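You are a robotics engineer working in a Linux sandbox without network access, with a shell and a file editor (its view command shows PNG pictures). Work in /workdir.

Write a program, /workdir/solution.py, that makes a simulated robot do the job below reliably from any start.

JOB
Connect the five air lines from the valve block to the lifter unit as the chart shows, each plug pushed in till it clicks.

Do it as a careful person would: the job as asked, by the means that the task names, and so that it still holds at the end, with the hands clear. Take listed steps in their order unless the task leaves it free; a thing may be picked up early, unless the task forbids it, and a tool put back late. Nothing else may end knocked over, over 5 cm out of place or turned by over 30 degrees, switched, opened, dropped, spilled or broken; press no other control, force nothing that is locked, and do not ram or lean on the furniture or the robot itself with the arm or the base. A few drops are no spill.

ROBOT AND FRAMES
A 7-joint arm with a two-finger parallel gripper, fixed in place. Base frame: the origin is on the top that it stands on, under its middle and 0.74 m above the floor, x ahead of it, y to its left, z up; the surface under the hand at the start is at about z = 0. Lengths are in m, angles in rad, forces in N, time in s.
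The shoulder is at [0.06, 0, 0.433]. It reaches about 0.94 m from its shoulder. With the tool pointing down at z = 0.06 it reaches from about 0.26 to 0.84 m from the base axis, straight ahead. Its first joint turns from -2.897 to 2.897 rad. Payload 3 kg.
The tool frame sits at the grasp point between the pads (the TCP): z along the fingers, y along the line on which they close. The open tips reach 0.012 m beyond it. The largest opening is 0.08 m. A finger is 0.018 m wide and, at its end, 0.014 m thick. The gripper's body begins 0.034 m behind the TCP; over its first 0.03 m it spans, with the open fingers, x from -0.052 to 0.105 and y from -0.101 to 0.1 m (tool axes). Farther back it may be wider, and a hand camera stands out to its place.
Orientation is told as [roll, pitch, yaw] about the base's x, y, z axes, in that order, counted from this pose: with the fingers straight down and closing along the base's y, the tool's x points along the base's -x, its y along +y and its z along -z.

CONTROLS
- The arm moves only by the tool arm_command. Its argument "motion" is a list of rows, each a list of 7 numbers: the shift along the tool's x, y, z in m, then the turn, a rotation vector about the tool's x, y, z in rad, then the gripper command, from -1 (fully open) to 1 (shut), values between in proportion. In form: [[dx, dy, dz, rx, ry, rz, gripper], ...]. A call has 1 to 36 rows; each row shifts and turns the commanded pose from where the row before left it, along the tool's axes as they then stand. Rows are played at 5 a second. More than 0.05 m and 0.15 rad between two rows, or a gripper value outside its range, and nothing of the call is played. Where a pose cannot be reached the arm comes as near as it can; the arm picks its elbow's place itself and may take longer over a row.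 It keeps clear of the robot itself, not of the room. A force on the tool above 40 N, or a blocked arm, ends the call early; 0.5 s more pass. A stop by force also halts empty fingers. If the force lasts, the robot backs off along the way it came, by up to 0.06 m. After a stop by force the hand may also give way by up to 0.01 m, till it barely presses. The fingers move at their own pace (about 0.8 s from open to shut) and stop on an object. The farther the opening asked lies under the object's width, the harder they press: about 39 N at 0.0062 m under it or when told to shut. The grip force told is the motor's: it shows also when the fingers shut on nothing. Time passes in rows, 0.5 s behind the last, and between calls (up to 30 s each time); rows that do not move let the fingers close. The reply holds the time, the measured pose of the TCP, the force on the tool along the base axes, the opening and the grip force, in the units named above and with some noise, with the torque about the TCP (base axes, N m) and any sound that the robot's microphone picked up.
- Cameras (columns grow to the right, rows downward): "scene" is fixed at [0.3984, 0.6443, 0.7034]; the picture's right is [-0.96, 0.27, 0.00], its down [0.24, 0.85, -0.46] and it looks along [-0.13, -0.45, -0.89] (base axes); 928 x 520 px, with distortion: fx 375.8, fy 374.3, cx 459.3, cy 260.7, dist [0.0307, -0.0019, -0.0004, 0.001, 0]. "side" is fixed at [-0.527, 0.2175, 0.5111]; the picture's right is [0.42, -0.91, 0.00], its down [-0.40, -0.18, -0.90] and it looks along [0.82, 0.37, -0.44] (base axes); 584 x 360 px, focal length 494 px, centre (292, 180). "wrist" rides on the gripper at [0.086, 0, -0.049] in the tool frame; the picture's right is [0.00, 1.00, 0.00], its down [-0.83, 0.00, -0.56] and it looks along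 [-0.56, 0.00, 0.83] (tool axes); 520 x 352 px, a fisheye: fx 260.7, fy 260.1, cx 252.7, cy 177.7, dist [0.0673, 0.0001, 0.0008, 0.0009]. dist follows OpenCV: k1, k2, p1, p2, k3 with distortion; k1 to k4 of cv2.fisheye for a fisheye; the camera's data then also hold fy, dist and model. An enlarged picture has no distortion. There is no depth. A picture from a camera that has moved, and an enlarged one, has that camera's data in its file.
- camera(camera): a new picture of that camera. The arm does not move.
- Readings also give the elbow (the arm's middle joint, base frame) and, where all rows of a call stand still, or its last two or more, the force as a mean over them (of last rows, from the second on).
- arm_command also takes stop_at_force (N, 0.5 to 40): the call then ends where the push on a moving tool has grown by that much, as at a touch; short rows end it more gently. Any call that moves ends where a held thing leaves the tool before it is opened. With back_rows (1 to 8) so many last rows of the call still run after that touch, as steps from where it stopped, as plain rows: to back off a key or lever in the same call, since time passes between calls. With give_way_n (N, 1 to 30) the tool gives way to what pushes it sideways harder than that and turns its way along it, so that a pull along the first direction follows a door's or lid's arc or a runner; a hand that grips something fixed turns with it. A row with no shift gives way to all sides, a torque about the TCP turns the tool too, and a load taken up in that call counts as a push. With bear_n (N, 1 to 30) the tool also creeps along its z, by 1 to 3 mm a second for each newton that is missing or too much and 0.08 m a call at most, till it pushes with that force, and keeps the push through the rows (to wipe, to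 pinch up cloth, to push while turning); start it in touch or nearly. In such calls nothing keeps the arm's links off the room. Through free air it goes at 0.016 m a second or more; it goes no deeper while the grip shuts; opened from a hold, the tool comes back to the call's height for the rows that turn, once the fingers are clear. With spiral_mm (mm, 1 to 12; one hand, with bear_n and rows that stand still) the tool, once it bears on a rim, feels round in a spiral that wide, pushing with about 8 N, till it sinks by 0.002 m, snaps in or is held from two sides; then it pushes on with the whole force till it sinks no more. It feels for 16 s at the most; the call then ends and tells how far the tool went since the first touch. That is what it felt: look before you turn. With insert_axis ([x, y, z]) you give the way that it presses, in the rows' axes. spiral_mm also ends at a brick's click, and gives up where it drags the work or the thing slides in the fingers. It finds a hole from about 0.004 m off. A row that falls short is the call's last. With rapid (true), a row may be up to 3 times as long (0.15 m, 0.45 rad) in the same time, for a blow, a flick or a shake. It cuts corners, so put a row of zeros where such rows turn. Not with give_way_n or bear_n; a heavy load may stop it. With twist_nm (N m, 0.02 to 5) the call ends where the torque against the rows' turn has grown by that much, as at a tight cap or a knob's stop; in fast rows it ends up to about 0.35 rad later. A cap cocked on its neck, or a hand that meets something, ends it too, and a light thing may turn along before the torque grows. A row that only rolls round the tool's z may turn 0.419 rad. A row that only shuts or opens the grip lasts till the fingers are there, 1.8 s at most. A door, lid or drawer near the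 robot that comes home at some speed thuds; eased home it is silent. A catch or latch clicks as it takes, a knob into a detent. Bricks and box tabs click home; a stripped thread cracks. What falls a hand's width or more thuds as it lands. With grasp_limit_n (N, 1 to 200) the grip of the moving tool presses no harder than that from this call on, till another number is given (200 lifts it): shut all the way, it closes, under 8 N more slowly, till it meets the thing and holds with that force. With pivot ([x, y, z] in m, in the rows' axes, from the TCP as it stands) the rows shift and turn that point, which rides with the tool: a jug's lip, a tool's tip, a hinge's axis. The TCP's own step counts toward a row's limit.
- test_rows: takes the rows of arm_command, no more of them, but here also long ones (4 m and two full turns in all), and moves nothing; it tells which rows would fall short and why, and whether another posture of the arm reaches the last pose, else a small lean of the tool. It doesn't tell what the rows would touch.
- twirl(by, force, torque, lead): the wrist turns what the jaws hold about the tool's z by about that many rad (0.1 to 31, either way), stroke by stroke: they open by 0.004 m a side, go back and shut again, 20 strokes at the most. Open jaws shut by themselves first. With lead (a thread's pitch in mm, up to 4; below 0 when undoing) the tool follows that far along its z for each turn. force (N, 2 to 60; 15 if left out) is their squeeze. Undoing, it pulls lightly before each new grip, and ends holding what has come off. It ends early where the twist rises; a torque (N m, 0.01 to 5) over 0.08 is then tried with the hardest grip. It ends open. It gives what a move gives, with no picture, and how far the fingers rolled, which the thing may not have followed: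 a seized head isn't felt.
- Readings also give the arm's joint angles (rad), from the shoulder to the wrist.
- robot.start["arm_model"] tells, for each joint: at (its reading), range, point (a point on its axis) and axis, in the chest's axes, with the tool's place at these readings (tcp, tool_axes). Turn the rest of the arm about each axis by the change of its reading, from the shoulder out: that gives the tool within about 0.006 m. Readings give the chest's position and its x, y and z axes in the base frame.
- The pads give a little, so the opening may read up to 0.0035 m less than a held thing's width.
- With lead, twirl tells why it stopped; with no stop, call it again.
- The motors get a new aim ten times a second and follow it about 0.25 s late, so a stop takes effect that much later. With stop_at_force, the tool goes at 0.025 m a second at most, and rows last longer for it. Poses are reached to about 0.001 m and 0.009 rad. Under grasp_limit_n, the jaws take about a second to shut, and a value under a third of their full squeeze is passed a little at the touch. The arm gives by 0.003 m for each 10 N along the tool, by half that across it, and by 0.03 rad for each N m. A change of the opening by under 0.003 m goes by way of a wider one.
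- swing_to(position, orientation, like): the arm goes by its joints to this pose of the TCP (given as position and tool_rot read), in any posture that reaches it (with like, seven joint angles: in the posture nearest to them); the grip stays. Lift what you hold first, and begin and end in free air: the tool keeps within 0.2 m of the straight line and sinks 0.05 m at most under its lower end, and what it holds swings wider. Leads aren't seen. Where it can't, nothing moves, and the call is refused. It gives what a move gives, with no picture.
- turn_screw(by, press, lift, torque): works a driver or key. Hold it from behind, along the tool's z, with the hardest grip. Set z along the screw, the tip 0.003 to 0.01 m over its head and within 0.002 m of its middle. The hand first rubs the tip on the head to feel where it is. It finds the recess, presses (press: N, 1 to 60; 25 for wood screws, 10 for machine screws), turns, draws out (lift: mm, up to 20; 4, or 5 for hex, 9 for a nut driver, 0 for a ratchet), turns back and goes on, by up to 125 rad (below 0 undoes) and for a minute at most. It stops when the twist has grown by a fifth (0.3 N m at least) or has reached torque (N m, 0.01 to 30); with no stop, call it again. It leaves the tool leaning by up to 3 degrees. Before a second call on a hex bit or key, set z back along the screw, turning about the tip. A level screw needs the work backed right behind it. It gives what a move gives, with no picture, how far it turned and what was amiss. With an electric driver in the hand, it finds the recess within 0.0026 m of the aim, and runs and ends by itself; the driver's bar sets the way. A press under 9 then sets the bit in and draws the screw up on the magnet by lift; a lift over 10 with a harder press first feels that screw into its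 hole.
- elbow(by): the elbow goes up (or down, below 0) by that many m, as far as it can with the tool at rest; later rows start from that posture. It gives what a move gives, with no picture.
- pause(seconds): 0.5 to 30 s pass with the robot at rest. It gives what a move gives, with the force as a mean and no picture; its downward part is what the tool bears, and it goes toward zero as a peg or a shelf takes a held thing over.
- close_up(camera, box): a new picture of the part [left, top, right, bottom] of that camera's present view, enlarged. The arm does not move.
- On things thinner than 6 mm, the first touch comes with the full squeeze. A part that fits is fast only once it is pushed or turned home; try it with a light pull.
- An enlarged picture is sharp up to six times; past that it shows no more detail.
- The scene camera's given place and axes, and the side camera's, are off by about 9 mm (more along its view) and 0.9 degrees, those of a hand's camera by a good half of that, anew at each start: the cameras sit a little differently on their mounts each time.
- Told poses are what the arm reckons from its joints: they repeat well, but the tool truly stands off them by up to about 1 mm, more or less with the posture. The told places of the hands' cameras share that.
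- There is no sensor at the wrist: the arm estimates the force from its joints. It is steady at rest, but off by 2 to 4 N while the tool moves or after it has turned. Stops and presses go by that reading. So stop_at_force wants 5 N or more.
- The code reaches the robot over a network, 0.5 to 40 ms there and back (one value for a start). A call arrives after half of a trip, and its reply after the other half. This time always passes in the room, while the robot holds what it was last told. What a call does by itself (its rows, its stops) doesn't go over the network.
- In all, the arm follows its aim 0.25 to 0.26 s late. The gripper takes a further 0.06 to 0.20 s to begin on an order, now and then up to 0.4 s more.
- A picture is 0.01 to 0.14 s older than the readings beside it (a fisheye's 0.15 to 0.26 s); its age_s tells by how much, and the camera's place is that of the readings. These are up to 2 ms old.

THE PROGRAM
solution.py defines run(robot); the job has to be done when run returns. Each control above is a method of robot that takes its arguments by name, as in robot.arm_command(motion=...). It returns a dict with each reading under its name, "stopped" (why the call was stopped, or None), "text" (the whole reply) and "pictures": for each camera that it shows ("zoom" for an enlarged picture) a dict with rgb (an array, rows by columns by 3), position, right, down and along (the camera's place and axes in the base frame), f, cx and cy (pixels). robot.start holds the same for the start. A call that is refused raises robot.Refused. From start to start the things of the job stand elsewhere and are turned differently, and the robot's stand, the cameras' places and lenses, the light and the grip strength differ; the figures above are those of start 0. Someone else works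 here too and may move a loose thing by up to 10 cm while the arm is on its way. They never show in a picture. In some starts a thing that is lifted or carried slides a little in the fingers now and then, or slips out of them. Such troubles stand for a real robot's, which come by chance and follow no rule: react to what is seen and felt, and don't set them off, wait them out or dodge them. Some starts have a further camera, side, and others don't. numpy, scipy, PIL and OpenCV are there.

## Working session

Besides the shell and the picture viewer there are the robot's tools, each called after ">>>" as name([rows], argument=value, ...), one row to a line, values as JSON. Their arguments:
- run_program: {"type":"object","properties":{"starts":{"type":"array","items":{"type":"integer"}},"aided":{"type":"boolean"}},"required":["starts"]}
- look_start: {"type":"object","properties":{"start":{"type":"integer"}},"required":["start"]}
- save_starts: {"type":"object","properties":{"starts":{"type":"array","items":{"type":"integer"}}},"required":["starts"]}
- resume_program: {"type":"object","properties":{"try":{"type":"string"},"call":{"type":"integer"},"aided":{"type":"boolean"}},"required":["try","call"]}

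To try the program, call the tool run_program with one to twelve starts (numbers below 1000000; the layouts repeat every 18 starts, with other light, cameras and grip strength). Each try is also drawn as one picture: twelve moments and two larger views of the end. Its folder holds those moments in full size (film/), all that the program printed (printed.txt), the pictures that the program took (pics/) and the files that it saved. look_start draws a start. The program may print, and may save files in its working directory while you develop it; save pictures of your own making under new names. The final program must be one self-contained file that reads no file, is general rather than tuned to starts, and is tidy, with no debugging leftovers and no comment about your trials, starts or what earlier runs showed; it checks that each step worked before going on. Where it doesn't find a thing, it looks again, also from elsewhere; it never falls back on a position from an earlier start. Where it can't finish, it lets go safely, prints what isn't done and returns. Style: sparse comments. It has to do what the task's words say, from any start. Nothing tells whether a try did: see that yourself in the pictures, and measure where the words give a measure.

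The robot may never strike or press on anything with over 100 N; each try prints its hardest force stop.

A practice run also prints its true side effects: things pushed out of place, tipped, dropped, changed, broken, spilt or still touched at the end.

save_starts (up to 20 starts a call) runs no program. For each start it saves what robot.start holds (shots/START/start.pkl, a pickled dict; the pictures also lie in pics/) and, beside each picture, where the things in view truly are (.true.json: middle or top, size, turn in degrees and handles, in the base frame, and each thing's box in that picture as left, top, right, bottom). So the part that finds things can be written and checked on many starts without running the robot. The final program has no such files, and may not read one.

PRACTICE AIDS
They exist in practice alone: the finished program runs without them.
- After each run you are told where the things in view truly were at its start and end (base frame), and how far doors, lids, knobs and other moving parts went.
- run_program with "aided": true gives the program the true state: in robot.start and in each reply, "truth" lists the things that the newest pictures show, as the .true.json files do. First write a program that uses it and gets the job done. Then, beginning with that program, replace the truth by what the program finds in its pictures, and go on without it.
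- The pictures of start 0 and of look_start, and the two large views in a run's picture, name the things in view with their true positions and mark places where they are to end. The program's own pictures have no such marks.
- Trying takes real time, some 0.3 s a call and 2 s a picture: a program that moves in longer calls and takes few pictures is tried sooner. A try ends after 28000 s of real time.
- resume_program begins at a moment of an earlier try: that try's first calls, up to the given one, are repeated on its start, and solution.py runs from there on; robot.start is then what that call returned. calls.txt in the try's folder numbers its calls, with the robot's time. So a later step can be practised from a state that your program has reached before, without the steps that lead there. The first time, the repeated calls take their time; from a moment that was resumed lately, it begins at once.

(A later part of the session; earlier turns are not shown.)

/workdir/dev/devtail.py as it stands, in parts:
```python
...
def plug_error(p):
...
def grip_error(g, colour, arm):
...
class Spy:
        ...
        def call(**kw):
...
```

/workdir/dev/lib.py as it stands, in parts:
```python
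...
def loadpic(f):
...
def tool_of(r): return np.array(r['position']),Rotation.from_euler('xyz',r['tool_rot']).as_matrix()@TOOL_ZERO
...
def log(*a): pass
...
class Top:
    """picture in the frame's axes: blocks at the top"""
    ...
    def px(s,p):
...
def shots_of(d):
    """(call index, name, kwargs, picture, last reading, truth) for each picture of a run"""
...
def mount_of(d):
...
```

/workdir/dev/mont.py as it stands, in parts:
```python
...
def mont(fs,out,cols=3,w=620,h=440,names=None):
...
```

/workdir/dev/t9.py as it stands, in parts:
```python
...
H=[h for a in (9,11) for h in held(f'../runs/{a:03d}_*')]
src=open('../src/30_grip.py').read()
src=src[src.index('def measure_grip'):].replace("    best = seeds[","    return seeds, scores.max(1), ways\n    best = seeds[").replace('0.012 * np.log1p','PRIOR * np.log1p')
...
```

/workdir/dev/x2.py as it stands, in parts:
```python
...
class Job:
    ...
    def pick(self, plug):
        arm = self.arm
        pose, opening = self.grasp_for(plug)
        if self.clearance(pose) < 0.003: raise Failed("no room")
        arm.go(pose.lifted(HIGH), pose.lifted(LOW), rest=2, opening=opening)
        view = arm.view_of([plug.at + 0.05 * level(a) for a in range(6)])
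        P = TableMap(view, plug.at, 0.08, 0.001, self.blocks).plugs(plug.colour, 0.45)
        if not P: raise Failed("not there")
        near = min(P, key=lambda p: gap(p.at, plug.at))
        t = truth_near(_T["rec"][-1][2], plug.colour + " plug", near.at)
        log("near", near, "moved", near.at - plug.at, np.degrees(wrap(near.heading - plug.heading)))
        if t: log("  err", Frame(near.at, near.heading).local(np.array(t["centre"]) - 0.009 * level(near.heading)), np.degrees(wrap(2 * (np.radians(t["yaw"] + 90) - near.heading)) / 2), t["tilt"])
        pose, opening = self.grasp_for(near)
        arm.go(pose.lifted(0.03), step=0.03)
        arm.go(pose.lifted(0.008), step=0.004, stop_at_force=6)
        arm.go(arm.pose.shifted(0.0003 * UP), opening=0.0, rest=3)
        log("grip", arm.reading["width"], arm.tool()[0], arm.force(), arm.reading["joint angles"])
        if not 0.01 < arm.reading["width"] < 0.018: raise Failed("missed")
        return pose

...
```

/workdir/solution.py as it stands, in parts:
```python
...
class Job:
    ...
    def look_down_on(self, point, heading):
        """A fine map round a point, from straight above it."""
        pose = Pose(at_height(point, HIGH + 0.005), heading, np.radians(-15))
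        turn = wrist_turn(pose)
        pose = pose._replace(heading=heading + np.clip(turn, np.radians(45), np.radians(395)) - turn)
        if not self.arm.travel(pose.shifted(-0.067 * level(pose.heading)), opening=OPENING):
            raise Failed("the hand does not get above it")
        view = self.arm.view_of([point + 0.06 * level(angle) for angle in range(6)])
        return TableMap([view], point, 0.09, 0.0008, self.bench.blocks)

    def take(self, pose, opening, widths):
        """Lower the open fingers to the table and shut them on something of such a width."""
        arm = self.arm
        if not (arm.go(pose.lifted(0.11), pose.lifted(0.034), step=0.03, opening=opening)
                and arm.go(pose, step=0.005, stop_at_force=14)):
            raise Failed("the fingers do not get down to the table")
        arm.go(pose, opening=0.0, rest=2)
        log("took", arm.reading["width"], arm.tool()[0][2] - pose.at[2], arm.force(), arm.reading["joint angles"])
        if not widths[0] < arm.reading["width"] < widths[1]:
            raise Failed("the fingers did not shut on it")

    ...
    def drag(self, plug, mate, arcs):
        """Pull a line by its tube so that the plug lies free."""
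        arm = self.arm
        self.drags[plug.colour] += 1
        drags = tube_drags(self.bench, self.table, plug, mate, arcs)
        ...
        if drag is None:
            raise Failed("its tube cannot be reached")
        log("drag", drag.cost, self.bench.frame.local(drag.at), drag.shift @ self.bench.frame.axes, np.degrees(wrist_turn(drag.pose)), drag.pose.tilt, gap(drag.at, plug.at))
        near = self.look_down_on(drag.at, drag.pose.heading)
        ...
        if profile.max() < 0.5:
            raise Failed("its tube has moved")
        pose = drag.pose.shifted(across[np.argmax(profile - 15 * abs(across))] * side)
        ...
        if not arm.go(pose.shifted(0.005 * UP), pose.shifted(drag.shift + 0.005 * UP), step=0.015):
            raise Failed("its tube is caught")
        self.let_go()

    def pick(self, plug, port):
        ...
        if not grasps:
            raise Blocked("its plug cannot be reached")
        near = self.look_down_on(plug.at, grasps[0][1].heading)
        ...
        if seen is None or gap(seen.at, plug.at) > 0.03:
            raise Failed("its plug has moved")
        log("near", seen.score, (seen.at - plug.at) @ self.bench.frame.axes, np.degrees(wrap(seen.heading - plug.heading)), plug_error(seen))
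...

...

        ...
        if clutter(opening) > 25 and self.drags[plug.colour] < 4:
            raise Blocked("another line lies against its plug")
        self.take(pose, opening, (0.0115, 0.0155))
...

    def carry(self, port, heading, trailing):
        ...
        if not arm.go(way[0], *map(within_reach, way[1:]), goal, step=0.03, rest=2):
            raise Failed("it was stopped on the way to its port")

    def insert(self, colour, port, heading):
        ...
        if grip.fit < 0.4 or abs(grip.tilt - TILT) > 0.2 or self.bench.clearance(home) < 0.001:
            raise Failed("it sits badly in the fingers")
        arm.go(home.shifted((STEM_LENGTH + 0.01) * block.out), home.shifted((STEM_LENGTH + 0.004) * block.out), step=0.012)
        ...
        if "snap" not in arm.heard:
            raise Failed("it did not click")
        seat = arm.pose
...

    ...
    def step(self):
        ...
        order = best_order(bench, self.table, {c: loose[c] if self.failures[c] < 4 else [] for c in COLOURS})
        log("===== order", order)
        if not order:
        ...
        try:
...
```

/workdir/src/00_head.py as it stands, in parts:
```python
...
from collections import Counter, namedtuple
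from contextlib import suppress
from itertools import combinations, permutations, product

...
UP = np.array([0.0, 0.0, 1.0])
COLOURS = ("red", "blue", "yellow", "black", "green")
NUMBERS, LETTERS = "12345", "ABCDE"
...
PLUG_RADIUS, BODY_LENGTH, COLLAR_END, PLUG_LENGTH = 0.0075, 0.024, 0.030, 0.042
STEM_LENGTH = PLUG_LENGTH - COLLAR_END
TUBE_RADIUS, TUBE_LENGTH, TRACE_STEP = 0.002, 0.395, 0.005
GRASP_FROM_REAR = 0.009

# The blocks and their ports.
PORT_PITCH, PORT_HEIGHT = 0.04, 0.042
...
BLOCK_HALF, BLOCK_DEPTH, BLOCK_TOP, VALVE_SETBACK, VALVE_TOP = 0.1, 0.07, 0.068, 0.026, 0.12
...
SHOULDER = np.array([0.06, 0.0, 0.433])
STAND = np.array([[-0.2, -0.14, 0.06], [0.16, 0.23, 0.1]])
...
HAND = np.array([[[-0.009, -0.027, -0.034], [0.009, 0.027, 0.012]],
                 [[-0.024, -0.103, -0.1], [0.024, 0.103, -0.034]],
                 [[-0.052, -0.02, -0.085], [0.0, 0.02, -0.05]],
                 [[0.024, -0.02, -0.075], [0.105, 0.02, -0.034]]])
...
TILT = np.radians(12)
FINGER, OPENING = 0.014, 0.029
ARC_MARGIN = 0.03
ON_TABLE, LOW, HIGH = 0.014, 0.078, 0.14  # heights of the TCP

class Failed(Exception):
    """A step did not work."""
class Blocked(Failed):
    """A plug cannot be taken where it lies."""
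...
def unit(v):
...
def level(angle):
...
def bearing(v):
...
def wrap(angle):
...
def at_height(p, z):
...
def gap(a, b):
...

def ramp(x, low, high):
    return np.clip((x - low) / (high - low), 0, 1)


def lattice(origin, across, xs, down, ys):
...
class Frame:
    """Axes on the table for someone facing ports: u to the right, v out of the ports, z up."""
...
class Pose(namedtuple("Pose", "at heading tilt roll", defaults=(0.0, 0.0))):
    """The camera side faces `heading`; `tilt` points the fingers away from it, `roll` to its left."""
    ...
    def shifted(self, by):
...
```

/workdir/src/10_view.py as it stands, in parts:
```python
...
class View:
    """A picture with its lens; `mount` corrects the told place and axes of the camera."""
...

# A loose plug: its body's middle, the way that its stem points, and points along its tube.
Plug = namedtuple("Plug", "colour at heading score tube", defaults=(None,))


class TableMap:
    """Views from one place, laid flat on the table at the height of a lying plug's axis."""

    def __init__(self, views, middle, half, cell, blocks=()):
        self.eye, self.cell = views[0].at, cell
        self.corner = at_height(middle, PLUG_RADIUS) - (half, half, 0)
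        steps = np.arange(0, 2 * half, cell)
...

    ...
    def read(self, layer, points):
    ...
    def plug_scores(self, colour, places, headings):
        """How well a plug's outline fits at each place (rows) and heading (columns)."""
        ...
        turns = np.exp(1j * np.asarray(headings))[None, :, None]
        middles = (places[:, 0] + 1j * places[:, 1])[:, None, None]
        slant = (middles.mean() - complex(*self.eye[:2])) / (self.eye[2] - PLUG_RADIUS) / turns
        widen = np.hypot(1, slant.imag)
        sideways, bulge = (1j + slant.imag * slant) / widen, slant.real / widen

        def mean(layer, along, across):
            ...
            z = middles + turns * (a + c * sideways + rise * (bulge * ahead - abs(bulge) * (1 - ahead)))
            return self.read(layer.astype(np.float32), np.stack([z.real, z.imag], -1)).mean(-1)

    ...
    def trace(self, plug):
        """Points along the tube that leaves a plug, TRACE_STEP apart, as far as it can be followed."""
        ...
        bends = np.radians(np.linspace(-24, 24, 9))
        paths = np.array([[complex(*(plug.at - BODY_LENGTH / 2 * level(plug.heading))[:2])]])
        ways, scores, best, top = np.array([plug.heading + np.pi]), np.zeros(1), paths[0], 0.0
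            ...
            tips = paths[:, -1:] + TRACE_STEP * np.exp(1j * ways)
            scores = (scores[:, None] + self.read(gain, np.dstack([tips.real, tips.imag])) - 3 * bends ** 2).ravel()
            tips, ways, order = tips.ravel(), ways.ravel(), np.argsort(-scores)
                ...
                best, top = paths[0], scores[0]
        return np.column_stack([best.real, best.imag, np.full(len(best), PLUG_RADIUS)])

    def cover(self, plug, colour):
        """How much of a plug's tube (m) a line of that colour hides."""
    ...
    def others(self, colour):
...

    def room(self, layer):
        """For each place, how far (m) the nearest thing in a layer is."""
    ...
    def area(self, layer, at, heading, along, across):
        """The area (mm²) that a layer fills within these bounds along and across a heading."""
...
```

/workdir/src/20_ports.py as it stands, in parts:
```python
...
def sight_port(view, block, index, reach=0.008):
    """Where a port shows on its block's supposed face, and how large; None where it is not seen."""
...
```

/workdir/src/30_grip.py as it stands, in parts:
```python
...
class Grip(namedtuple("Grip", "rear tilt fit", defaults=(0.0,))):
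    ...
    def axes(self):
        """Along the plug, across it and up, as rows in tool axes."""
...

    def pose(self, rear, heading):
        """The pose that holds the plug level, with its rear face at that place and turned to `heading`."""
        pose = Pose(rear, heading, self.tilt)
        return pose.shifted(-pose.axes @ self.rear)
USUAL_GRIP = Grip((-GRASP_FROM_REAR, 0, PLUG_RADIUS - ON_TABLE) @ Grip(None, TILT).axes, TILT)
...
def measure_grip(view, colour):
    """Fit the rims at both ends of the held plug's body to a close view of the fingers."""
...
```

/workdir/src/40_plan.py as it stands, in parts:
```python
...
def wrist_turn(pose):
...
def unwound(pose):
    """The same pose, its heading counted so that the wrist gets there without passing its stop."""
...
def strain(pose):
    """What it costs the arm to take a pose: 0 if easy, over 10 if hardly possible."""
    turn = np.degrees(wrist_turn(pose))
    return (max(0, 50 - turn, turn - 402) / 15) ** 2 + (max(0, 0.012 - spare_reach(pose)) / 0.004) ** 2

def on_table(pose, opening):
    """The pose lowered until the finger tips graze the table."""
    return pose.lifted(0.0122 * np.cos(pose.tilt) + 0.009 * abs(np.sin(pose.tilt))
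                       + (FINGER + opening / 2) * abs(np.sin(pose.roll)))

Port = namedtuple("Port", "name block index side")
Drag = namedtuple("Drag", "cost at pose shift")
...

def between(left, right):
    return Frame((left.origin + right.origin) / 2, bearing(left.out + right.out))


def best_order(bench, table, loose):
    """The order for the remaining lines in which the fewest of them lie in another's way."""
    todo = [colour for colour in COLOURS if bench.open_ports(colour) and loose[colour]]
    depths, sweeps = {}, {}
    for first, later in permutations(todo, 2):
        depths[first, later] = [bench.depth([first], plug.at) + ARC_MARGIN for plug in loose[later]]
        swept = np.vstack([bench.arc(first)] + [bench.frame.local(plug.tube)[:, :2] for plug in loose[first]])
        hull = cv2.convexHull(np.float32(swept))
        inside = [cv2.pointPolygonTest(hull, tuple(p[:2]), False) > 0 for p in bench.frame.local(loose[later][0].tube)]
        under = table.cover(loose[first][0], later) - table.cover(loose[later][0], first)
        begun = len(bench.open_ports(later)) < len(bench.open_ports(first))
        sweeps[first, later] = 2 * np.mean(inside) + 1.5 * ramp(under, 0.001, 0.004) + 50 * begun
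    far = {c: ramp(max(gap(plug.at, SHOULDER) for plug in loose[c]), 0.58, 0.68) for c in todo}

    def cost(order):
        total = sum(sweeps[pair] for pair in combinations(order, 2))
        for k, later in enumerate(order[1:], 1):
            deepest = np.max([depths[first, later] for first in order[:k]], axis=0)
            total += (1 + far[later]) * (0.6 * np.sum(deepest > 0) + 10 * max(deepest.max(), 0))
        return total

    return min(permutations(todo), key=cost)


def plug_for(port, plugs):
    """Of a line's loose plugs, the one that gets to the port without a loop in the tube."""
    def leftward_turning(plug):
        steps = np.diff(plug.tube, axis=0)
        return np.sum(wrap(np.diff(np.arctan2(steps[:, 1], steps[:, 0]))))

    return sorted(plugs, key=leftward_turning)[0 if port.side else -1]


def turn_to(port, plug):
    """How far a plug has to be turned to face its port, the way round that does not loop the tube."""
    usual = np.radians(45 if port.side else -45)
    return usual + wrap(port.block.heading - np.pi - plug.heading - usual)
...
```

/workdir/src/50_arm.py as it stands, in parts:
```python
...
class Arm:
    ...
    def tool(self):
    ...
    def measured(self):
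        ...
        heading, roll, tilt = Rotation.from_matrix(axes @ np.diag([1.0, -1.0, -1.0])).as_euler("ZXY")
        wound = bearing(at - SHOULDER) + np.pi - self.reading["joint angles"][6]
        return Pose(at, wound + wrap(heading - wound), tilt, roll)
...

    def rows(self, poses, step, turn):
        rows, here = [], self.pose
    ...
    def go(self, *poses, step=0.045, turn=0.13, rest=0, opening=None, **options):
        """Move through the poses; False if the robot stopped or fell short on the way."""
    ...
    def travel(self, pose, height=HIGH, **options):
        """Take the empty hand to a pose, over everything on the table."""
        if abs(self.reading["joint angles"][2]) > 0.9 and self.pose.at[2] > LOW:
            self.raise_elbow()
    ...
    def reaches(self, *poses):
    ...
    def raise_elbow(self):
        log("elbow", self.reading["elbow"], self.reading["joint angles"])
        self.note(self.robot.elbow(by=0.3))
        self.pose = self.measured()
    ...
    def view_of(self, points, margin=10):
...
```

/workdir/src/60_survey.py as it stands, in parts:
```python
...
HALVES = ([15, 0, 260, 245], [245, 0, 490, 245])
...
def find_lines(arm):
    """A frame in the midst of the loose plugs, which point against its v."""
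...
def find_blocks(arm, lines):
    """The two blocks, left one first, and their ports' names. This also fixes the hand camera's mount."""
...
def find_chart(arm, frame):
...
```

```bash
cd /workdir; cp -r src /tmp/src_011; python - <<'E'
s=open('src/00_head.py').read()
s=s.replace('''def ramp(x''','''def flat(points):
    """Places on the table as complex numbers."""
    return np.asarray(points) @ (1, 1j, 0)


def spatial(places):
    return np.stack([np.real(places), np.imag(places), np.full(np.shape(places), PLUG_RADIUS)], -1)


def way_of(offsets):
    return np.exp(1j * np.angle(offsets))


def excess(x):
    return np.maximum(x, 0)


def ramp(x''')
s=s.replace("ON_TABLE, LOW, HIGH = 0.014, 0.078, 0.14","ON_TABLE, LOW, HIGH = 0.014, 0.085, 0.14")
s=s.replace("GRASP_FROM_REAR = 0.009\n","GRASP_FROM_REAR = 0.009\nNECK = 0.062  # so much tube is stiff enough to carry the plug\n")
open('src/00_head.py','w').write(s)

s=open('src/10_view.py').read()
s=s.replace('''"""Views from one place, laid flat on the table at the height of a lying plug's axis."""''','''"""Views from one place, laid flat at the height of the plugs' axes."""''')
s=s.replace("cell, blocks=()):","cell, blocks=(), height=PLUG_RADIUS):").replace("at_height(middle, PLUG_RADIUS) - (half","at_height(middle, height) - (half")
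s=s.replace('''        middles = (places[:, 0] + 1j * places[:, 1])[:, None, None]
        slant = (middles.mean() - complex(*self.eye[:2])) / (self.eye[2] - PLUG_RADIUS) / turns
''','''        middles = flat(places)[:, None, None]
        slant = (middles.mean() - flat(self.eye)) / (self.eye[2] - self.corner[2]) / turns
''')
s=s.replace("np.stack([z.real, z.imag], -1)).mean(-1)","spatial(z)).mean(-1)")
s=s.replace("np.array([[complex(*(plug.at - BODY_LENGTH / 2 * level(plug.heading))[:2])]])","np.array([[flat(plug.point(0))]])")
s=s.replace("np.dstack([tips.real, tips.imag])","spatial(tips)").replace("np.column_stack([best.real, best.imag, np.full(len(best), PLUG_RADIUS)])","spatial(best)")
s=s.replace('''# A loose plug: its body's middle, the way that its stem points, and points along its tube.
Plug = namedtuple("Plug", "colour at heading score tube", defaults=(None,))
''','''class Plug(namedtuple("Plug", "colour at heading score tube", defaults=(None,))):
    """A loose plug: its body's middle, the way that its stem points, and points along its tube."""

    def point(self, from_rear):
        return self.at + (from_rear - BODY_LENGTH / 2) * level(self.heading)
''')
s=s.replace('''    def room(self''','''    def with_stems(self, layer, plugs):
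        layer = layer.astype(np.float32)
        for plug, (end, width) in product(plugs, ((COLLAR_END - 0.006, 0.014), (PLUG_LENGTH - 0.002, 0.008))):
            a, b = (np.round((plug.point(s) - self.corner)[:2] / self.cell).astype(int).tolist() for s in (0.008, end))
            cv2.line(layer, a, b, 3.0, round(width / self.cell))
        return layer

    def room(self''')
open('src/10_view.py','w').write(s)

s=open('src/30_grip.py').read()
s=s.replace("def pose(self, rear, heading):","def pose(self, rear, heading, roll=0.0):").replace("Pose(rear, heading, self.tilt)","Pose(rear, heading, self.tilt, roll)")
open('src/30_grip.py','w').write(s)

s=open('src/40_plan.py').read()
s=s[:s.index('Port = namedtuple')].replace("turn - 402","turn - 385").replace("0.0122 * np.cos","0.0127 * np.cos")+'''def between(left, right):
    return Frame((left.origin + right.origin) / 2, bearing(left.out + right.out))


class Port(namedtuple("Port", "name colour block index side")):
    def point(self, out=0.0):
        return self.block.port(self.index) + out * self.block.out

    @property
    def heading(self):
        """The hand's heading in front of the port."""
        return unwound(Pose(self.point(), self.block.heading)).heading

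    def standoff(self, roll):
        """Where a held plug waits: a little below the port, so that the camera sees both."""
        return USUAL_GRIP.pose(self.point(PLUG_LENGTH + 0.018) - 0.007 * UP, self.heading, roll)

    def heading_behind(self, plug_heading):
        """The hand's heading behind a plug, counted so that turning to the port does not loop the tube."""
        usual = self.heading + np.radians(-45 if self.side else 45)
        return usual + wrap(plug_heading + np.pi - usual)


class Bench:
    """The blocks, where each line belongs on them, and which plugs are in."""

    HAND_POINTS = np.concatenate([np.stack(np.meshgrid(*np.linspace(*box, 9).T), -1).reshape(-1, 3) for box in HAND])

    def __init__(self, blocks, names, chart):
        self.blocks, self.frame = blocks, between(*blocks)
        colours = {name: colour for colour, ends in chart.items() for name in ends}
        self.ports = [Port(name, colours[name], blocks[side], index, side)
                      for side in (0, 1) for index, name in enumerate(names[side])]
        self.seated = set()
        self.edge = None

    def open_ports(self, colour):
        return [port for port in self.ports if port.colour == colour and port not in self.seated]

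    def connected(self):
        return [colour for colour in COLOURS if not self.open_ports(colour)]

    def clearance(self, pose):
        """How far the hand stays from the blocks, the seated plugs and the robot's stand."""
        points = self.HAND_POINTS @ pose.axes.T + pose.at
        boxes = [(points, *STAND)]
        for block in self.blocks:
            local = block.local(points)
            boxes += [(local, (-BLOCK_HALF, -1, -1), (BLOCK_HALF, v, z))
                      for v, z in ((0, BLOCK_TOP), (-VALVE_SETBACK, VALVE_TOP))]
            boxes += [(local - block.local(port.point()), (-0.009, 0, -1), (0.009, 0.036, 0.009))
                      for port in self.seated if port.block is block]
        return min(np.maximum(np.subtract(low, p), p - high).max(-1).min() for p, low, high in boxes)

    def depth(self, colours, points):
        """How far points lie within the arcs that these lines form once connected; negative outside."""
        u, v, _ = np.moveaxis(self.frame.local(points), -1, 0)
        deepest = np.full(np.shape(u), -1.0)
        for colour in colours:
            a, b = (self.frame.local(port.point())[0] for port in self.ports if port.colour == colour)
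            half, x = (b - a) / 2, (2 * u - a - b) / (b - a)
            bulge = max(2 * TUBE_LENGTH / np.pi - half, 0.02)
            deepest = np.maximum(deepest, (COLLAR_END + bulge * (1 - x ** 2) - v) / np.hypot(1, 2 * bulge * x / half))
        return deepest

    def stretch(self, colour, places, length):
        """By how much so much tube is too short to reach from its seated plug to these places."""
        roots = [flat(port.point(COLLAR_END + 0.02)) for port in self.seated if port.colour == colour]
        return sum(excess(abs(places - root) + 0.035 - length) for root in roots)

    def find_edge(self, table):
        """How far the table reaches in front of the blocks."""
        frame, vs = self.frame, np.arange(0.1, 0.42, 0.004)
        points = lattice(frame.origin, frame.right, np.linspace(-0.3, 0.3, 80), frame.out, vs)
        tints = np.log(np.median(table.read(table.rgb, points), axis=1) + 10)
        tints -= 0.7 * tints.mean(-1, keepdims=True)
        change = np.linalg.norm(tints[3:] - tints[:-3], axis=-1)
        self.edge = vs[change.argmax() + 1] if change.max() > 0.04 else vs[-1]


def plug_grasps(bench, plug, port):
    """Ways to take a plug from behind for its port: cost, pose and opening."""
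    for skew, roll, play in product((0, 10, -10, 20, -20), (0, 4, -4, 8, -8), (0.007, 0.005, 0.003)):
        opening = 2 * (PLUG_RADIUS + play) + 0.0004 * abs(skew)
        heading = port.heading_behind(plug.heading) + np.radians(skew)
        pose = on_table(Pose(plug.point(GRASP_FROM_REAR), heading, TILT, np.radians(roll)), opening)
        cost = (skew / 10) ** 2 + (roll / 3) ** 2 + 300 * (0.007 - play) + strain(pose)
        if cost < 9 and bench.clearance(pose) > 0.003:
            yield cost, pose, opening


def curl(plug):
    """How far the tube turns to the left on its way from the plug."""
    return np.sum(wrap(np.diff(np.angle(np.diff(flat(plug.tube))))))


def towed(chain, rigid, pivot, shifts, turns):
    """Stages of a chain (one row per move) while its rigid part is moved and the rest trails."""
    links, nodes = abs(np.diff(chain)), np.tile(chain, (len(shifts), 1))
    stages = [nodes.copy()]
    for part in np.linspace(0, 1, 11)[1:]:
        nodes[:, rigid] = pivot + part * shifts[:, None] + np.outer(np.exp(1j * part * turns), chain[rigid] - pivot)
        trailing = [(i, i + 1) for i in range(rigid[0])][::-1] + [(i + 1, i) for i in range(rigid[-1], len(links))]
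        for i, leader in trailing:
            nodes[:, i] = nodes[:, leader] + links[min(i, leader)] * way_of(nodes[:, i] - nodes[:, leader])
        stages.append(nodes.copy())
    return np.array(stages)


Move = namedtuple("Move", "cost colour pose goal lifted")


class Layout:
    """The loose lines as one look shows them, in which order to connect them and how to shift them."""

    def __init__(self, bench, table, least):
        self.bench, self.table = bench, table
        self.loose = {}
        for colour in COLOURS:
            wanted = len(bench.open_ports(colour))
            plugs = [plug for plug in table.plugs(colour, least) if self.is_loose(plug)] if wanted else []
            self.loose[colour] = [plug._replace(tube=table.trace(plug)) for plug in plugs[:wanted]]
        self.plugs = sum(self.loose.values(), [])
        self.room = {colour: table.room(table.with_stems(table.others(colour), self.foreign(colour)))
                     for colour in COLOURS}
        self.order = ()

    def foreign(self, colour):
        return [plug for plug in self.plugs if plug.colour != colour]

    def is_loose(self, plug):
        sight = unit(plug.at - self.table.eye)
        return all(np.linalg.norm(np.cross(port.point(0.018) - self.table.eye, sight)) > 0.013
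                   for port in self.bench.seated) and self.bench.frame.local(plug.at)[1] < self.bench.edge + 0.04

    def choose_order(self, setbacks):
        """Put the lines in the order in which the fewest of them lie in another's way."""
        bench, loose = self.bench, self.loose
        todo = [colour for colour in COLOURS if loose[colour]]
        depths, clashes = {}, {}
        for first, later in permutations(todo, 2):
            depths[first, later] = bench.depth([first], [plug.at for plug in loose[later]]) + ARC_MARGIN
            lanes = [port.point(out) for port in bench.open_ports(first) for out in (0, 0.2)]
            hull = cv2.convexHull(np.float32(np.vstack(lanes + [plug.tube for plug in loose[first]])[:, :2]))
            swept = np.mean([cv2.pointPolygonTest(hull, tuple(p[:2]), False) > 0 for p in loose[later][0].tube])
            far = max(gap(port.point(), loose[first][0].at) for port in bench.open_ports(first))
            under = self.table.cover(loose[first][0], later) - self.table.cover(loose[later][0], first)
            begun = len(bench.open_ports(later)) < len(bench.open_ports(first))
            clashes[first, later] = (swept * (1 + 3 * ramp(far, 0.3, 0.45)) + 1.5 * ramp(under, 0.001, 0.004)
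                                     + 50 * begun + 100 * (setbacks[first] // 5 > setbacks[later] // 5))

        def cost(order):
            total = sum(clashes[pair] for pair in combinations(order, 2))
            for k, later in enumerate(order[1:], 1):
                deepest = np.max([depths[first, later] for first in order[:k]], axis=0)
                total += 0.6 * np.sum(deepest > 0) + 20 * excess(deepest.max())
            return total

        self.order = min(permutations(todo), key=cost)

    def next_end(self, colour):
        """Which plug of a line goes to which port now, so that the tube is drawn out and not looped."""
        ports, plugs = self.bench.open_ports(colour), sorted(self.loose[colour], key=curl)
        if len(ports) == 1 or len(plugs) == 1:
            return plugs[0], ports[0 if curl(plugs[0]) > 0 else -1]
        if (ports[1].point() - plugs[1].at) @ self.bench.frame.right > 0.02:
            return plugs[0], ports[1]
        return plugs[1], ports[0]

    def is_pinned(self, plug):
        """Whether a plug lies within a connected line's arc, with its tube running out under it."""
        near = plug._replace(tube=plug.tube[:30])
        return any(self.bench.depth([colour], plug.at) > -0.06 and self.table.cover(near, colour) > 0.002
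                   for colour in self.bench.connected())

    def space(self, colour, places):
        return self.table.read(self.room[colour], spatial(places))

    def place_costs(self, colour, rear, way):
        """How unsafe, and how awkward to take, a plug is with its rear at these places."""
        bench, middle = self.bench, spatial(rear + BODY_LENGTH / 2 * way)
        earlier = self.order[:self.order.index(colour)] if colour in self.order else ()
        v, offset = bench.frame.local(middle)[..., 1], rear - flat(SHOULDER)
        by_stand = np.linalg.norm(excess(np.maximum(STAND[0] - middle, middle - STAND[1]))[..., :2], axis=-1)
        unsafe = (120 * excess(bench.depth([*bench.connected(), *earlier], middle) + ARC_MARGIN + 0.012)
                  + 300 * excess(v + 0.08 - bench.edge) + 100 * excess(0.09 - v)
                  + 100 * excess(abs(offset) - 0.74) + 100 * excess(0.13 - by_stand))
        swung = wrap(np.angle(-way) - bench.frame.heading - 0.5) + 0.5
        turn = np.degrees(wrap(bench.frame.heading - np.angle(offset)) + swung)
        stem = ramp(self.space(colour, rear + 0.036 * way), 0.012, 0.004)
        awkward = 6 * crowding(self.space(colour, finger_places(rear, way))) + stem + excess(55 - turn) / 10
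        return unsafe, awkward + excess(abs(swung - 0.5) - 1.2)

    def mess(self, ends, nodes, focus):
        """What it costs to have the line with these plugs lie along the nodes (one row per case)."""
        colour, bench = ends[0].colour, self.bench
        cost = 40 * excess(bench.frame.local(spatial(nodes))[..., 1] - bench.edge - 0.03).mean(-1)
        spots = [(nodes[:, rear], way_of(nodes[:, tip] - nodes[:, rear])) for tip, rear in ((0, 1), (-1, -2))]
        bodies = [rear[:, None] + np.outer(way, [0.005 + 0.006j, 0.005 - 0.006j, 0.022 + 0.006j, 0.022 - 0.006j])
                  for rear, way in spots]
        line = np.hstack([bodies[0], nodes, bodies[1]])
        for plug, (rear, way), rest in zip(ends, spots, (line[:, 12:], line[:, :-12])):
            unsafe, awkward = self.place_costs(colour, rear, way)
            own = crowding(abs(finger_places(rear, way)[..., None] - rest[:, None]).min(-1))
            cost += unsafe + (awkward + 6 * own) * (1 if plug is focus else 0.3)
        for plug in self.foreign(colour):
            places = finger_places(flat(plug.point(0)), np.exp(1j * plug.heading))
            cost += crowding(abs(places[:, None] - line[:, None]).min(-1)) * (6 if plug is focus else 1.5)
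        return cost

    def shifts_at(self, ends, k, focus):
        """Gains, shifts and turns of the moves that hold a line k steps along the tube from its first plug."""
        plug, length = ends[0], k * TRACE_STEP
        chain = flat([plug.point(PLUG_LENGTH), *plug.tube[::2], *(p.point(s) for p in ends[1:] for s in (0, PLUG_LENGTH))])
        held, lifted = 1 + k // 2, length < NECK and not self.is_pinned(plug)
        angles, turns = (range(0, 360, 24), (0, -35, 35, -70, 70, 105)) if lifted else (range(-60, 61, 12), (0,))
        angles, turns, distances = (x.ravel() for x in np.meshgrid(angles, turns, np.arange(0, 0.19, 0.025)))
        shifts, turns = distances * way_of(chain[held] - chain[1]) * np.exp(1j * np.radians(angles)), np.radians(turns)
        rigid = np.arange(0 if length < NECK else held - 2, held + 3)
        stages = towed(chain, rigid, chain[held], shifts, turns)
        sweep = abs((np.diff(stages, axis=0) / way_of(np.gradient(stages[1:], axis=-1))).imag)
        sweep[..., [1, -2]] = 6 * abs(np.diff(stages[..., [1, -2]], axis=0))
        sweep *= ramp(self.space(plug.colour, stages[1:]), 0.01, 0.003)
        mess = self.mess(ends, stages[-1], focus)
        cost = (mess - mess[0] + 12 * sweep[..., lifted * (held + 8):].sum((0, 2)) + 6 * distances + 0.4 * abs(turns)
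                + (0.5 if lifted else abs(angles) / 100) + 20 * (distances + abs(turns) == 0)
                + 2000 * self.bench.stretch(plug.colour, stages[-1, :, rigid[-1]], TUBE_LENGTH - length - 0.02))
        return [(cost[i], shifts[i], turns[i], lifted) for i in np.argsort(cost)[:8]]

    def moves(self, focus, tried):
        """Ways to shift a line by its tube so that the focus plug can be taken, best first."""
        bench, moves = self.bench, []
        for plug in self.plugs:
            ends = [plug] + [mate for mate in self.loose[plug.colour] if mate is not plug]
            if min(abs(flat(end.tube - focus.at)).min() for end in ends) > 0.075:
                continue
            tube = flat(plug.tube)
            for k in (k for k in (4, 6, 8, 12, 16, 22, 28, 34, 38, 42) if k < len(tube) - 8):
                own = np.r_[tube[k + 12:], [flat(p.point(s)) for p in ends[1:] for s in (0.005, 0.02, 0.035)], np.inf]
                way = way_of(tube[k + 2] - tube[k - 2])
                places = tube[k] + way * np.array([-0.012j, 0.012j])
                space = min(self.space(plug.colour, places).min(), abs(places[:, None] - own).min() - 0.004)
                risk = (10 * ramp(space, 0.016, 0.006) + 4 * sum(gap(plug.tube[k], p) < 0.015 for p in tried)
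                        + 300 * excess(bench.frame.local(plug.tube[k])[1] - bench.edge)
                        + 30 * excess(bench.depth(bench.connected(), plug.tube[k]) + 0.02) * (1 + 6 * self.is_pinned(plug)))
                for cost, shift, turn, lifted in self.shifts_at(ends, k, focus):
                    effort, pose, goal = min(self.tube_grasps(plug.tube[k], way, shift, turn), key=lambda g: g[0])
                    if effort < 8:
                        moves.append(Move(cost + risk + effort, plug.colour, pose, goal, lifted))
        return sorted(moves, key=lambda move: move.cost)

    def tube_grasps(self, at, way, shift, turn):
        for flip, tilt in product((0, np.pi, 2 * np.pi), np.radians([0, 10, -10])):
            pose = on_table(Pose(at, unwound(Pose(at, np.angle(way))).heading + flip - np.pi, tilt), 0)
            goal = pose._replace(at=pose.at + (shift.real, shift.imag, 0), heading=pose.heading + turn)
            effort = strain(pose) + strain(goal) + 3 * abs(tilt) + 0.15 * wrist_turn(pose)
            yield effort, pose, goal


def finger_places(rear, way):
    return np.expand_dims(rear, -1) + np.multiply.outer(way, GRASP_FROM_REAR + np.array([-0.019j, 0, 0.019j]))


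def crowding(spaces):
    return ramp(spaces, 0.03, 0.008).max(-1)


'''
open('src/40_plan.py','w').write(s)
E
cat > src/70_job.py <<'E'
# ---------------------------------------------------------------- the job

class Job:
    def __init__(self, robot):
        self.arm = Arm(robot)
        self.bench = self.layout = None
        self.shifts, self.setbacks = Counter(), Counter()
        self.tried = []

    def survey(self):
        blocks, names = find_blocks(self.arm, find_lines(self.arm))
        self.bench = Bench(blocks, names, find_chart(self.arm, between(*blocks)))

    def overview(self):
        """Look for the loose plugs, from one place after another until all of them are seen."""
        arm, bench, frame = self.arm, self.bench, self.bench.frame
        layouts = []
        for u, v, turn, tilt, least in ((0, 0.19, 6, -9, 0.55), (-0.06, 0.09, 6, -16, 0.5), (0.06, 0.13, 20, -12, 0.45)):
            arm.travel(unwound(Pose(frame.point(u, v, 0.32), frame.heading + np.radians(turn), np.radians(tilt))))
            table = TableMap([arm.view(box) for box in HALVES], frame.point(0, 0.2), 0.5, 0.0013, bench.blocks)
            if bench.edge is None:
                bench.find_edge(table)
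            layouts.append(Layout(bench, table, least))
            for p in layouts[-1].plugs: log("  plug", p.colour, frame.local(p.at)[:2], np.degrees(wrap(p.heading + np.pi - frame.heading)), p.score, len(p.tube))
            if len(layouts[-1].plugs) + len(bench.seated) == len(bench.ports):
                break
            log("MISSING plugs")
        self.layout = max(layouts, key=lambda layout: sum(plug.score for plug in layout.plugs))
        self.layout.choose_order(self.setbacks)
        return self.layout

    def look_down_on(self, point, heading):
        """A fine map round a point, from straight above it."""
        pose = Pose(at_height(point, HIGH + 0.005), heading, np.radians(-15))
        turn = wrist_turn(pose)
        pose = pose._replace(heading=heading + np.clip(turn, np.radians(50), np.radians(380)) - turn)
        self.arm.travel(pose.shifted(-0.067 * level(pose.heading)), opening=OPENING)
        view = self.arm.view_of([point + 0.06 * level(angle) for angle in range(6)])
        return TableMap([view], point, 0.09, 0.0008, self.bench.blocks)

    def take(self, pose, opening, widths):
        """Lower the open fingers and shut them on something of such a width."""
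        arm = self.arm
        if not arm.go(pose.lifted(0.11), pose.shifted(0.022 * UP), step=0.03, opening=opening):
            raise Failed("the hand does not get above it")
        free = arm.force()[2]
        arm.go(*(pose.shifted(z * UP) for z in (0.002, 0.001, 0.0005, 0)), step=0.005, stop_at_force=14)
        height = arm.tool()[0][2]
        if height > pose.at[2] + 0.0055:
            raise Failed("the fingers do not get down beside it")
        if arm.force()[2] > free + 3:
            arm.go(pose.lifted(max(height, pose.at[2]) + 0.0004))
        if not arm.go(arm.pose, opening=0.0, rest=2):
            arm.go(arm.pose.shifted(0.0005 * UP), rest=3)
        log("took", arm.reading["width"], (arm.tool()[0][2] - pose.at[2]) * 1000, arm.force()[2] - free, arm.reading["joint angles"][2])
        if not widths[0] < arm.reading["width"] < widths[1]:
            raise Failed("the fingers did not shut on it")

    def let_go(self):
        arm = self.arm
        if arm.opening == 0:
            arm.go(arm.pose, opening=arm.reading["width"] + 0.009, rest=2)
        if arm.pose.at[2] < LOW:
            arm.go(arm.pose.lifted(LOW + 0.005), step=0.02)

    def shift_line(self, focus):
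        """Move the focus plug's line, or one that crowds it, by the tube."""
        arm, bench = self.arm, self.bench
        clear = (move for move in self.layout.moves(focus, self.tried)
                 if min(bench.clearance(move.pose), bench.clearance(move.goal)) > 0.004)
        move = next((m for m in islice(clear, 20) if arm.reaches(m.pose.lifted(HIGH), m.pose, m.goal)), None)
        if move is None:
            raise Failed("its tube cannot be reached")
        log("shift", move.colour, move.cost, bench.frame.local(move.pose.at)[:2], (move.goal.at - move.pose.at) @ bench.frame.axes[:, :2], np.degrees([wrist_turn(move.pose), move.goal.heading - move.pose.heading, move.pose.tilt]).round(), move.lifted)
        self.tried.append(move.pose.at)
        near = self.look_down_on(move.pose.at, move.pose.heading)
        across, side = np.arange(-0.012, 0.0121, 0.0005), level(move.pose.heading + np.pi / 2)
        profile = near.read(cv2.blur(near.masks[move.colour], (5, 5)), move.pose.at + np.outer(across, side))
        if profile.max() < 0.5:
            raise Failed("its tube has moved")
        pose = move.pose.shifted(across[np.argmax(profile - 15 * abs(across))] * side)
        self.take(pose, 0.012, (0.0008, 0.0055))
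        goal = move.goal.shifted(0.004 * UP)
        if move.lifted:
            done = arm.go(pose.lifted(0.055), goal.lifted(0.055), goal.lifted(0.035), step=0.015)
            arm.go(arm.pose.lifted(goal.at[2]), step=0.005, stop_at_force=14)
        else:
            guard = {"stop_at_force": 8} if self.layout.is_pinned(focus) else {}
            done = arm.go(pose.lifted(goal.at[2]), goal, step=0.012, **guard)
        if not done:
            raise Failed("its tube is caught")
        self.tried.pop()
        self.let_go()

    def pick(self, plug, port, patient):
        """Take a plug from behind. While patient, only where nothing else lies under the fingers."""
        arm, bench = self.arm, self.bench
        easiest = min(plug_grasps(bench, plug, port), key=lambda grasp: grasp[0], default=None)
        if easiest is None:
            raise Blocked("its plug cannot be reached")
        if patient and self.layout.is_pinned(plug):
            raise Blocked("its plug lies under a connected line")
        near = self.look_down_on(plug.at, easiest[1].heading)
        seen = min(near.plugs(plug.colour, 0.45), key=lambda p: gap(p.at, plug.at), default=None)
        if seen is None or gap(seen.at, plug.at) > 0.012:
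            raise Failed("its plug has moved")
        neighbours = [other for other in self.layout.plugs if other is not plug]
        things, foreign = near.with_stems(near.lines, neighbours), near.others(plug.colour)
        along, across = np.moveaxis((near.points - seen.point(0)) @ Frame(seen.at, seen.heading).axes[:, 1::-1], -1, 0)
        own = (abs(across) < np.where(along > -0.003, 0.0095, 0.007)) & (abs(along - 0.01) < 0.03)
        things = np.where(own, foreign * (abs(across) < 0.006), things).astype(np.float32)
        grasps = []
        for cost, pose, opening in plug_grasps(bench, seen, port):
            reach = opening / 2 + FINGER + 0.0015
            clutter = near.area(things, pose.at, pose.heading, (-0.013, 0.011), (-reach, reach))
            if clutter < 12 or not patient:
                grasps.append((cost + clutter / 6, pose, opening, clutter))
        grasps.sort(key=lambda grasp: grasp[0])
        grasp = next((g for g in grasps[:12] if arm.reaches(g[1].lifted(0.11), g[1])), None)
        if grasp is None:
            raise Blocked("another line lies against its plug")
        log("grasp", seen.score, plug_error(seen), "cost", grasp[0], np.degrees([wrist_turn(grasp[1]), grasp[1].roll]).round(), *grasp[2:])
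        self.take(grasp[1], grasp[2], (0.0115, 0.0146 if patient else 0.0155))

    def roll_at(self, port):
        """How far the hand has to lean sideways at a port to keep clear of the robot's stand."""
        for roll in np.radians([0, 4, -4, 7, -7, 10, -10, 13, -13]):
            before = port.standoff(roll)
            home = USUAL_GRIP.pose(port.point(COLLAR_END) - 0.003 * UP, port.heading, roll)
            if self.arm.reaches(self.arm.pose.lifted(LOW), before.lifted(LOW), before, home):
                return roll
        raise Failed("its port cannot be reached")

    def carry(self, port, roll):
        """Bring the held plug before its port, towing the rest of the line outside the connected ones."""
        arm, bench, block = self.arm, self.bench, port.block
        goal = port.standoff(roll)
        (u, v, _), (u_port, _, _) = block.local([arm.pose.at, goal.at])
        way = [arm.pose._replace(at=block.point(u, max(v, 0.1), LOW))]
        lane = 0.11
        if len(bench.open_ports(port.colour)) == 2 and abs(u - u_port) > 0.2:
            lane = max(v, 0.21)
            way.append(Pose(block.point(0.7 * u + 0.3 * u_port, lane, LOW), (arm.pose.heading + goal.heading) / 2, TILT))
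        way += [goal._replace(at=block.point(u_port, lane, LOW)), goal.lifted(LOW)]
        if not arm.go(arm.pose.lifted(0.04), *map(within_reach, way), goal, step=0.03, rest=2):
            raise Failed("it was stopped on the way to its port")

    def push_in(self, port, roll, force):
        """From the standoff, aim the held plug at the port and push; True if it clicks and holds."""
        arm, block = self.arm, port.block
        view = arm.view([180, 190, 340, 350])
        grip = measure_grip(view, port.colour)
        seen = sight_port(view, block, port.index, 0.005)
        log("grip", ((grip.rear - USUAL_GRIP.rear) @ USUAL_GRIP.axes.T * 1000).round(1), np.degrees(grip.tilt - TILT), grip.fit, grip_error(grip, port.colour, arm), "port", seen and ((seen[0] - port.point()) @ block.axes * 1000).round(1), "roll", roll)
        home = grip.pose((seen[0] if seen else port.point()) + COLLAR_END * block.out, port.heading, roll)
        if grip.fit < 0.25 or abs(grip.tilt - TILT) > 0.2 or self.bench.clearance(home) < 0.001:
            raise Failed("it sits badly in the fingers")
        if not arm.go(*(home.shifted((STEM_LENGTH + s) * block.out) for s in (0.01, 0.004)), step=0.012):
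            return False
        arm.go(arm.pose, rest=2, bear_n=force, spiral_mm=4, insert_axis=(-block.out @ arm.pose.axes).tolist())
        log("pushed", ((arm.pose.at - home.at) @ block.axes * 1000).round(1), (arm.force() @ block.axes).round(1))
        if "snap" not in str(arm.reading.get("heard")):
            return False
        seat = arm.pose
        arm.go(seat.shifted(0.002 * block.out), rest=2)
        if (arm.tool()[0] - seat.at) @ block.out > 0.0016:
            log("LOOSE", (arm.tool()[0] - seat.at) @ block.out, arm.force() @ block.axes)
            return False
        arm.go(seat.shifted(0.001 * block.out))
        return True

    def insert(self, port, roll):
        arm = self.arm
        for force in (20, 25, 28):
            if self.push_in(port, roll, force):
                self.bench.seated.add(port)
                self.let_go()
                return
            log("NO CLICK")
            out = (port.standoff(roll).at - arm.pose.at) @ port.block.out
            arm.go(arm.pose.shifted(out * port.block.out), port.standoff(roll), step=0.006, rest=2)
            if not arm.holds_plug():
                break
        raise Failed("it did not click")

    def put_down(self, colour):
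        """Lay a held plug on a free part of the table, and let go."""
        arm, bench, frame = self.arm, self.bench, self.bench.frame
        if arm.holds_plug() and arm.pose.at[2] > 0.025:
            us, vs, swings = np.meshgrid(np.arange(-0.3, 0.31, 0.015), np.arange(0.1, 0.27, 0.015), (0, 0.5, 1))
            rears = flat(frame.origin) + (us * flat(frame.right) + vs * flat(frame.out)).ravel()
            ways = -np.exp(1j * (frame.heading + swings.ravel()))
            best = np.argmin(sum(self.layout.place_costs(colour, rears, ways)) + 15 * abs(rears - flat(arm.pose.at))
                             + 2000 * bench.stretch(colour, rears - 0.04 * ways, TUBE_LENGTH - 0.04))
            spot = unwound(USUAL_GRIP.pose(spatial(rears[best]) + 0.005 * UP, np.angle(-ways[best])))
            u, v, z = frame.local(arm.pose.at)
            back = arm.pose._replace(at=frame.point(u, max(v, 0.055), z))
            log("put down", frame.local(spot.at))
            arm.go(back, back.lifted(LOW), spot.lifted(LOW), spot.lifted(0.04), step=0.02)
            if arm.holds_plug():
                arm.go(arm.pose.lifted(spot.at[2]), step=0.005, stop_at_force=14)
        self.let_go()

    def inspect(self):
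        """Look down on the blocks; how far the plug at each port stands out, or None where there is none."""
        arm, proud = self.arm, {}
        offsets = np.arange(-0.004, 0.016, 0.0005)
        for block in self.bench.blocks:
            arm.travel(unwound(Pose(block.point(0, -0.04, 0.19), block.heading + 0.1, np.radians(-15))), opening=OPENING)
            view = arm.view_of([block.point(u, v, PORT_HEIGHT) for u in (-0.1, 0.1) for v in (0, 0.07)])
            table = TableMap([view], block.point(0, 0.03), 0.12, 0.0008, height=PORT_HEIGHT)
            for port in (port for port in self.bench.ports if port.block is block):
                places = port.point(COLLAR_END - BODY_LENGTH / 2) + np.outer(offsets, block.out)
                scores = table.plug_scores(port.colour, places, [block.heading + np.pi])[:, 0]
                proud[port] = offsets[scores.argmax()] if scores.max() > 0.25 else None
                log("  seat", port.name, port.colour, offsets[scores.argmax()] * 1000, scores.max())
        return proud

    def check_ports(self):
        """Bring the record of seated plugs up to date, and seat again a plug that hangs in its port."""
        arm, bench = self.arm, self.bench
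        arm.heard = ""
        proud = self.inspect()
        bench.seated = {port for port in bench.seated if proud[port] is not None and proud[port] < 0.004}
        for port in bench.ports:
            if port not in bench.seated and proud[port] is not None and self.setbacks[port] < 2:
                log("RESEAT", port.name, proud[port])
                self.setbacks[port] += 1
                pose = USUAL_GRIP.pose(port.point(COLLAR_END + proud[port]) - 0.003 * UP, port.heading)
                with self.attempt(port.colour):
                    arm.travel(pose.lifted(HIGH))
                    roll = self.roll_at(port)
                    self.take(pose._replace(roll=roll), 0.025, (0.0115, 0.0155))
                    arm.go(arm.pose.shifted(0.02 * port.block.out), port.standoff(roll), step=0.006, rest=2)
                    self.insert(port, roll)

    @contextmanager
    def attempt(self, colour):
        try:
            yield
        except (Failed, self.arm.robot.Refused) as why:
            log("FAILED", colour, why)
            self.setbacks[colour] += 1
            self.put_down(colour)

    def advance(self, layout):
        """Connect one more plug, or else shift a line that is in the way."""
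        bench, colour = self.bench, layout.order[0]
        plug, port = layout.next_end(colour)
        for other in sorted(layout.foreign(colour), key=lambda p: -bench.depth([colour], p.at)):
            if bench.depth([colour], other.at) > -ARC_MARGIN and self.shifts[port, other.colour] < 3:
                self.shifts[port, other.colour] += 1
                log("clear", other.colour)
                with self.attempt(other.colour):
                    self.shift_line(other)
                return
        log("connect", colour, port.name)
        with self.attempt(colour):
            try:
                self.pick(plug, port, patient=self.shifts[port] % 4 < 3)
            except Blocked as why:
                log("BLOCKED", why)
                self.shift_line(plug)
                return
            finally:
                self.shifts[port] += 1
            roll = self.roll_at(port)
            self.carry(port, roll)
            self.insert(port, roll)

    def connect_all(self):
        bench = self.bench
        for _ in range(45):
            if len(bench.seated) == len(bench.ports) or "pop" in self.arm.heard:
                self.check_ports()
                if len(bench.seated) == len(bench.ports):
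                    return
            layout = self.overview()
            log("===== order", *layout.order)
            if layout.plugs:
                self.advance(layout)
            else:
                before = len(bench.seated)
                self.check_ports()
                if len(bench.seated) == before:
                    raise Failed("the remaining plugs are not in sight")


def run(robot):
    job = Job(robot)
    job.survey()
    job.connect_all()
    print(len(job.bench.seated), sum(job.shifts.values()) - 10, dict(job.setbacks))


E
sed -i 's/from contextlib import suppress/from contextlib import contextmanager, suppress/; s/import combinations, permutations, product/import combinations, islice, permutations, product/' src/00_head.py
python - <<'E'
s=open('/workdir/src/50_arm.py').read()
s=s.replace('''    def rows(self''','''    def holds_plug(self):
        return self.opening == 0 and self.reading["width"] > 0.008

    def rows(self''').replace('[2]) > 0.9 and self.pose','[2]) > 1.1 and self.pose')
s=s.replace('''        log("elbow", self.reading["elbow"], self.reading["joint angles"])
''','')
open('/workdir/src/50_arm.py','w').write(s)
E
cat > dev/t8.py <<'E'
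"""t8.py run:call[:colour index] ... planner pictures"""
from lib import *
import lib,re
CH={'red': ('1', 'B'), 'blue': ('2', 'A'), 'yellow': ('3', 'D'), 'black': ('4', 'E'), 'green': ('5', 'C')}
def state(dd,c):
    r,s=dd.split('_'); d=f'/workdir/runs/{int(r):03d}_start{s}'; S=shots_of(d); M,B=mount_of(d); f=between(*B)
    O=[(a,b) for a,b in zip(S,S[1:]) if a[2].get('box')==HALVES[0] and a[0]>12]; o=([o for o in O if o[0][0]<=int(c)] or O[:1])[-1]
    m=TableMap([View(loadpic(x[3]),M,tool_of(x[4])) for x in o],f.point(0,0.2),0.5,0.0013,B)
    bench=Bench(B,[list(NUMBERS),list(LETTERS)],CH); bench.find_edge(m)
    for l in open(d+'/log.txt'):
        g=re.match(r'\[(\d+) ',l)
        if g and int(g[1])>o[0][0]: break
        if '] connect' in l: name=l.split()[-1]
        if 'heard: snap' in l: bench.seated|={p for p in bench.ports if p.name==name}
    L=Layout(bench,m,0.55); L.choose_order(Counter()); return L
if __name__=='__main__':
  ims=[];N=[]
  for a in sys.argv[1:]:
    dd,c,*w=a.split(':'); t=time.time(); L=state(dd,c); bench=L.bench; f=bench.frame; t1=time.time()
    T=Top(L.table,f,0.00165,0.38,-0.02,0.42); col=L.order[0]
    focus=max(L.foreign(col),key=lambda p:bench.depth([col],p.at),default=None)
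    if w: focus=sorted(L.loose[w[0]],key=lambda p:f.local(p.at)[0])[int(w[1])]
    elif focus is None or bench.depth([col],focus.at)<-ARC_MARGIN: focus=L.next_end(col)[0]
    Mv=[m for m in L.moves(focus,[])[:60] if min(bench.clearance(m.pose),bench.clearance(m.goal))>0.004]; T.plug(focus)
    m=Mv[0]; T.line([m.pose.at,m.goal.at]); cv2.circle(T.im,tuple(T.px(m.pose.at)),4,(255,255,255)); T.line([m.goal.at-0.015*level(m.goal.heading),m.goal.at+0.015*level(m.goal.heading)],(255,0,255))
    print(a,round(m.cost,1),m.colour,m.lifted,np.degrees([wrist_turn(m.pose),m.goal.heading-m.pose.heading]).round(),'t %.1f %.1f'%(t1-t,time.time()-t1))
    ims.append(T.im);N.append(a+' '+' '.join(c[:3] for c in L.order))
  mont(ims,'../v/m.png',3,461,267,N)
E
cd dev; python t8.py 11_3:21 11_0:28 11_1:21 11_11:23 11_3:127:red:1 11_3:173 11_3:242 11_11:214:yellow:1 11_11:143:blue:0 11_11:271 11_1:109 11_0:414
```

```text
11_3:21 -14.5 green False [69.  0.] t 1.0 1.0
11_0:28 -21.5 blue False [194.   0.] t 1.0 0.5
11_1:21 -5.4 green False [60.  0.] t 0.8 0.5
11_11:23 -18.6 green False [221.   0.] t 0.7 0.8
11_3:127:red:1 -6.2 red True [215.  35.] t 0.5 0.9
11_3:173 -7.5 black False [123.   0.] t 0.5 0.7
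11_3:242 -6.6 red True [53. 35.] t 0.5 0.9
11_11:214:yellow:1 -12.3 green True [157.  70.] t 0.5 1.0
11_11:143:blue:0 -10.8 blue True [183.  70.] t 0.5 0.5
11_11:271 -1.8 yellow False [205.   0.] t 0.5 0.8
11_1:109 -3.2 yellow False [115.   0.] t 0.5 0.6
11_0:414 -6.1 red True [216.   0.] t 0.7 0.8
```

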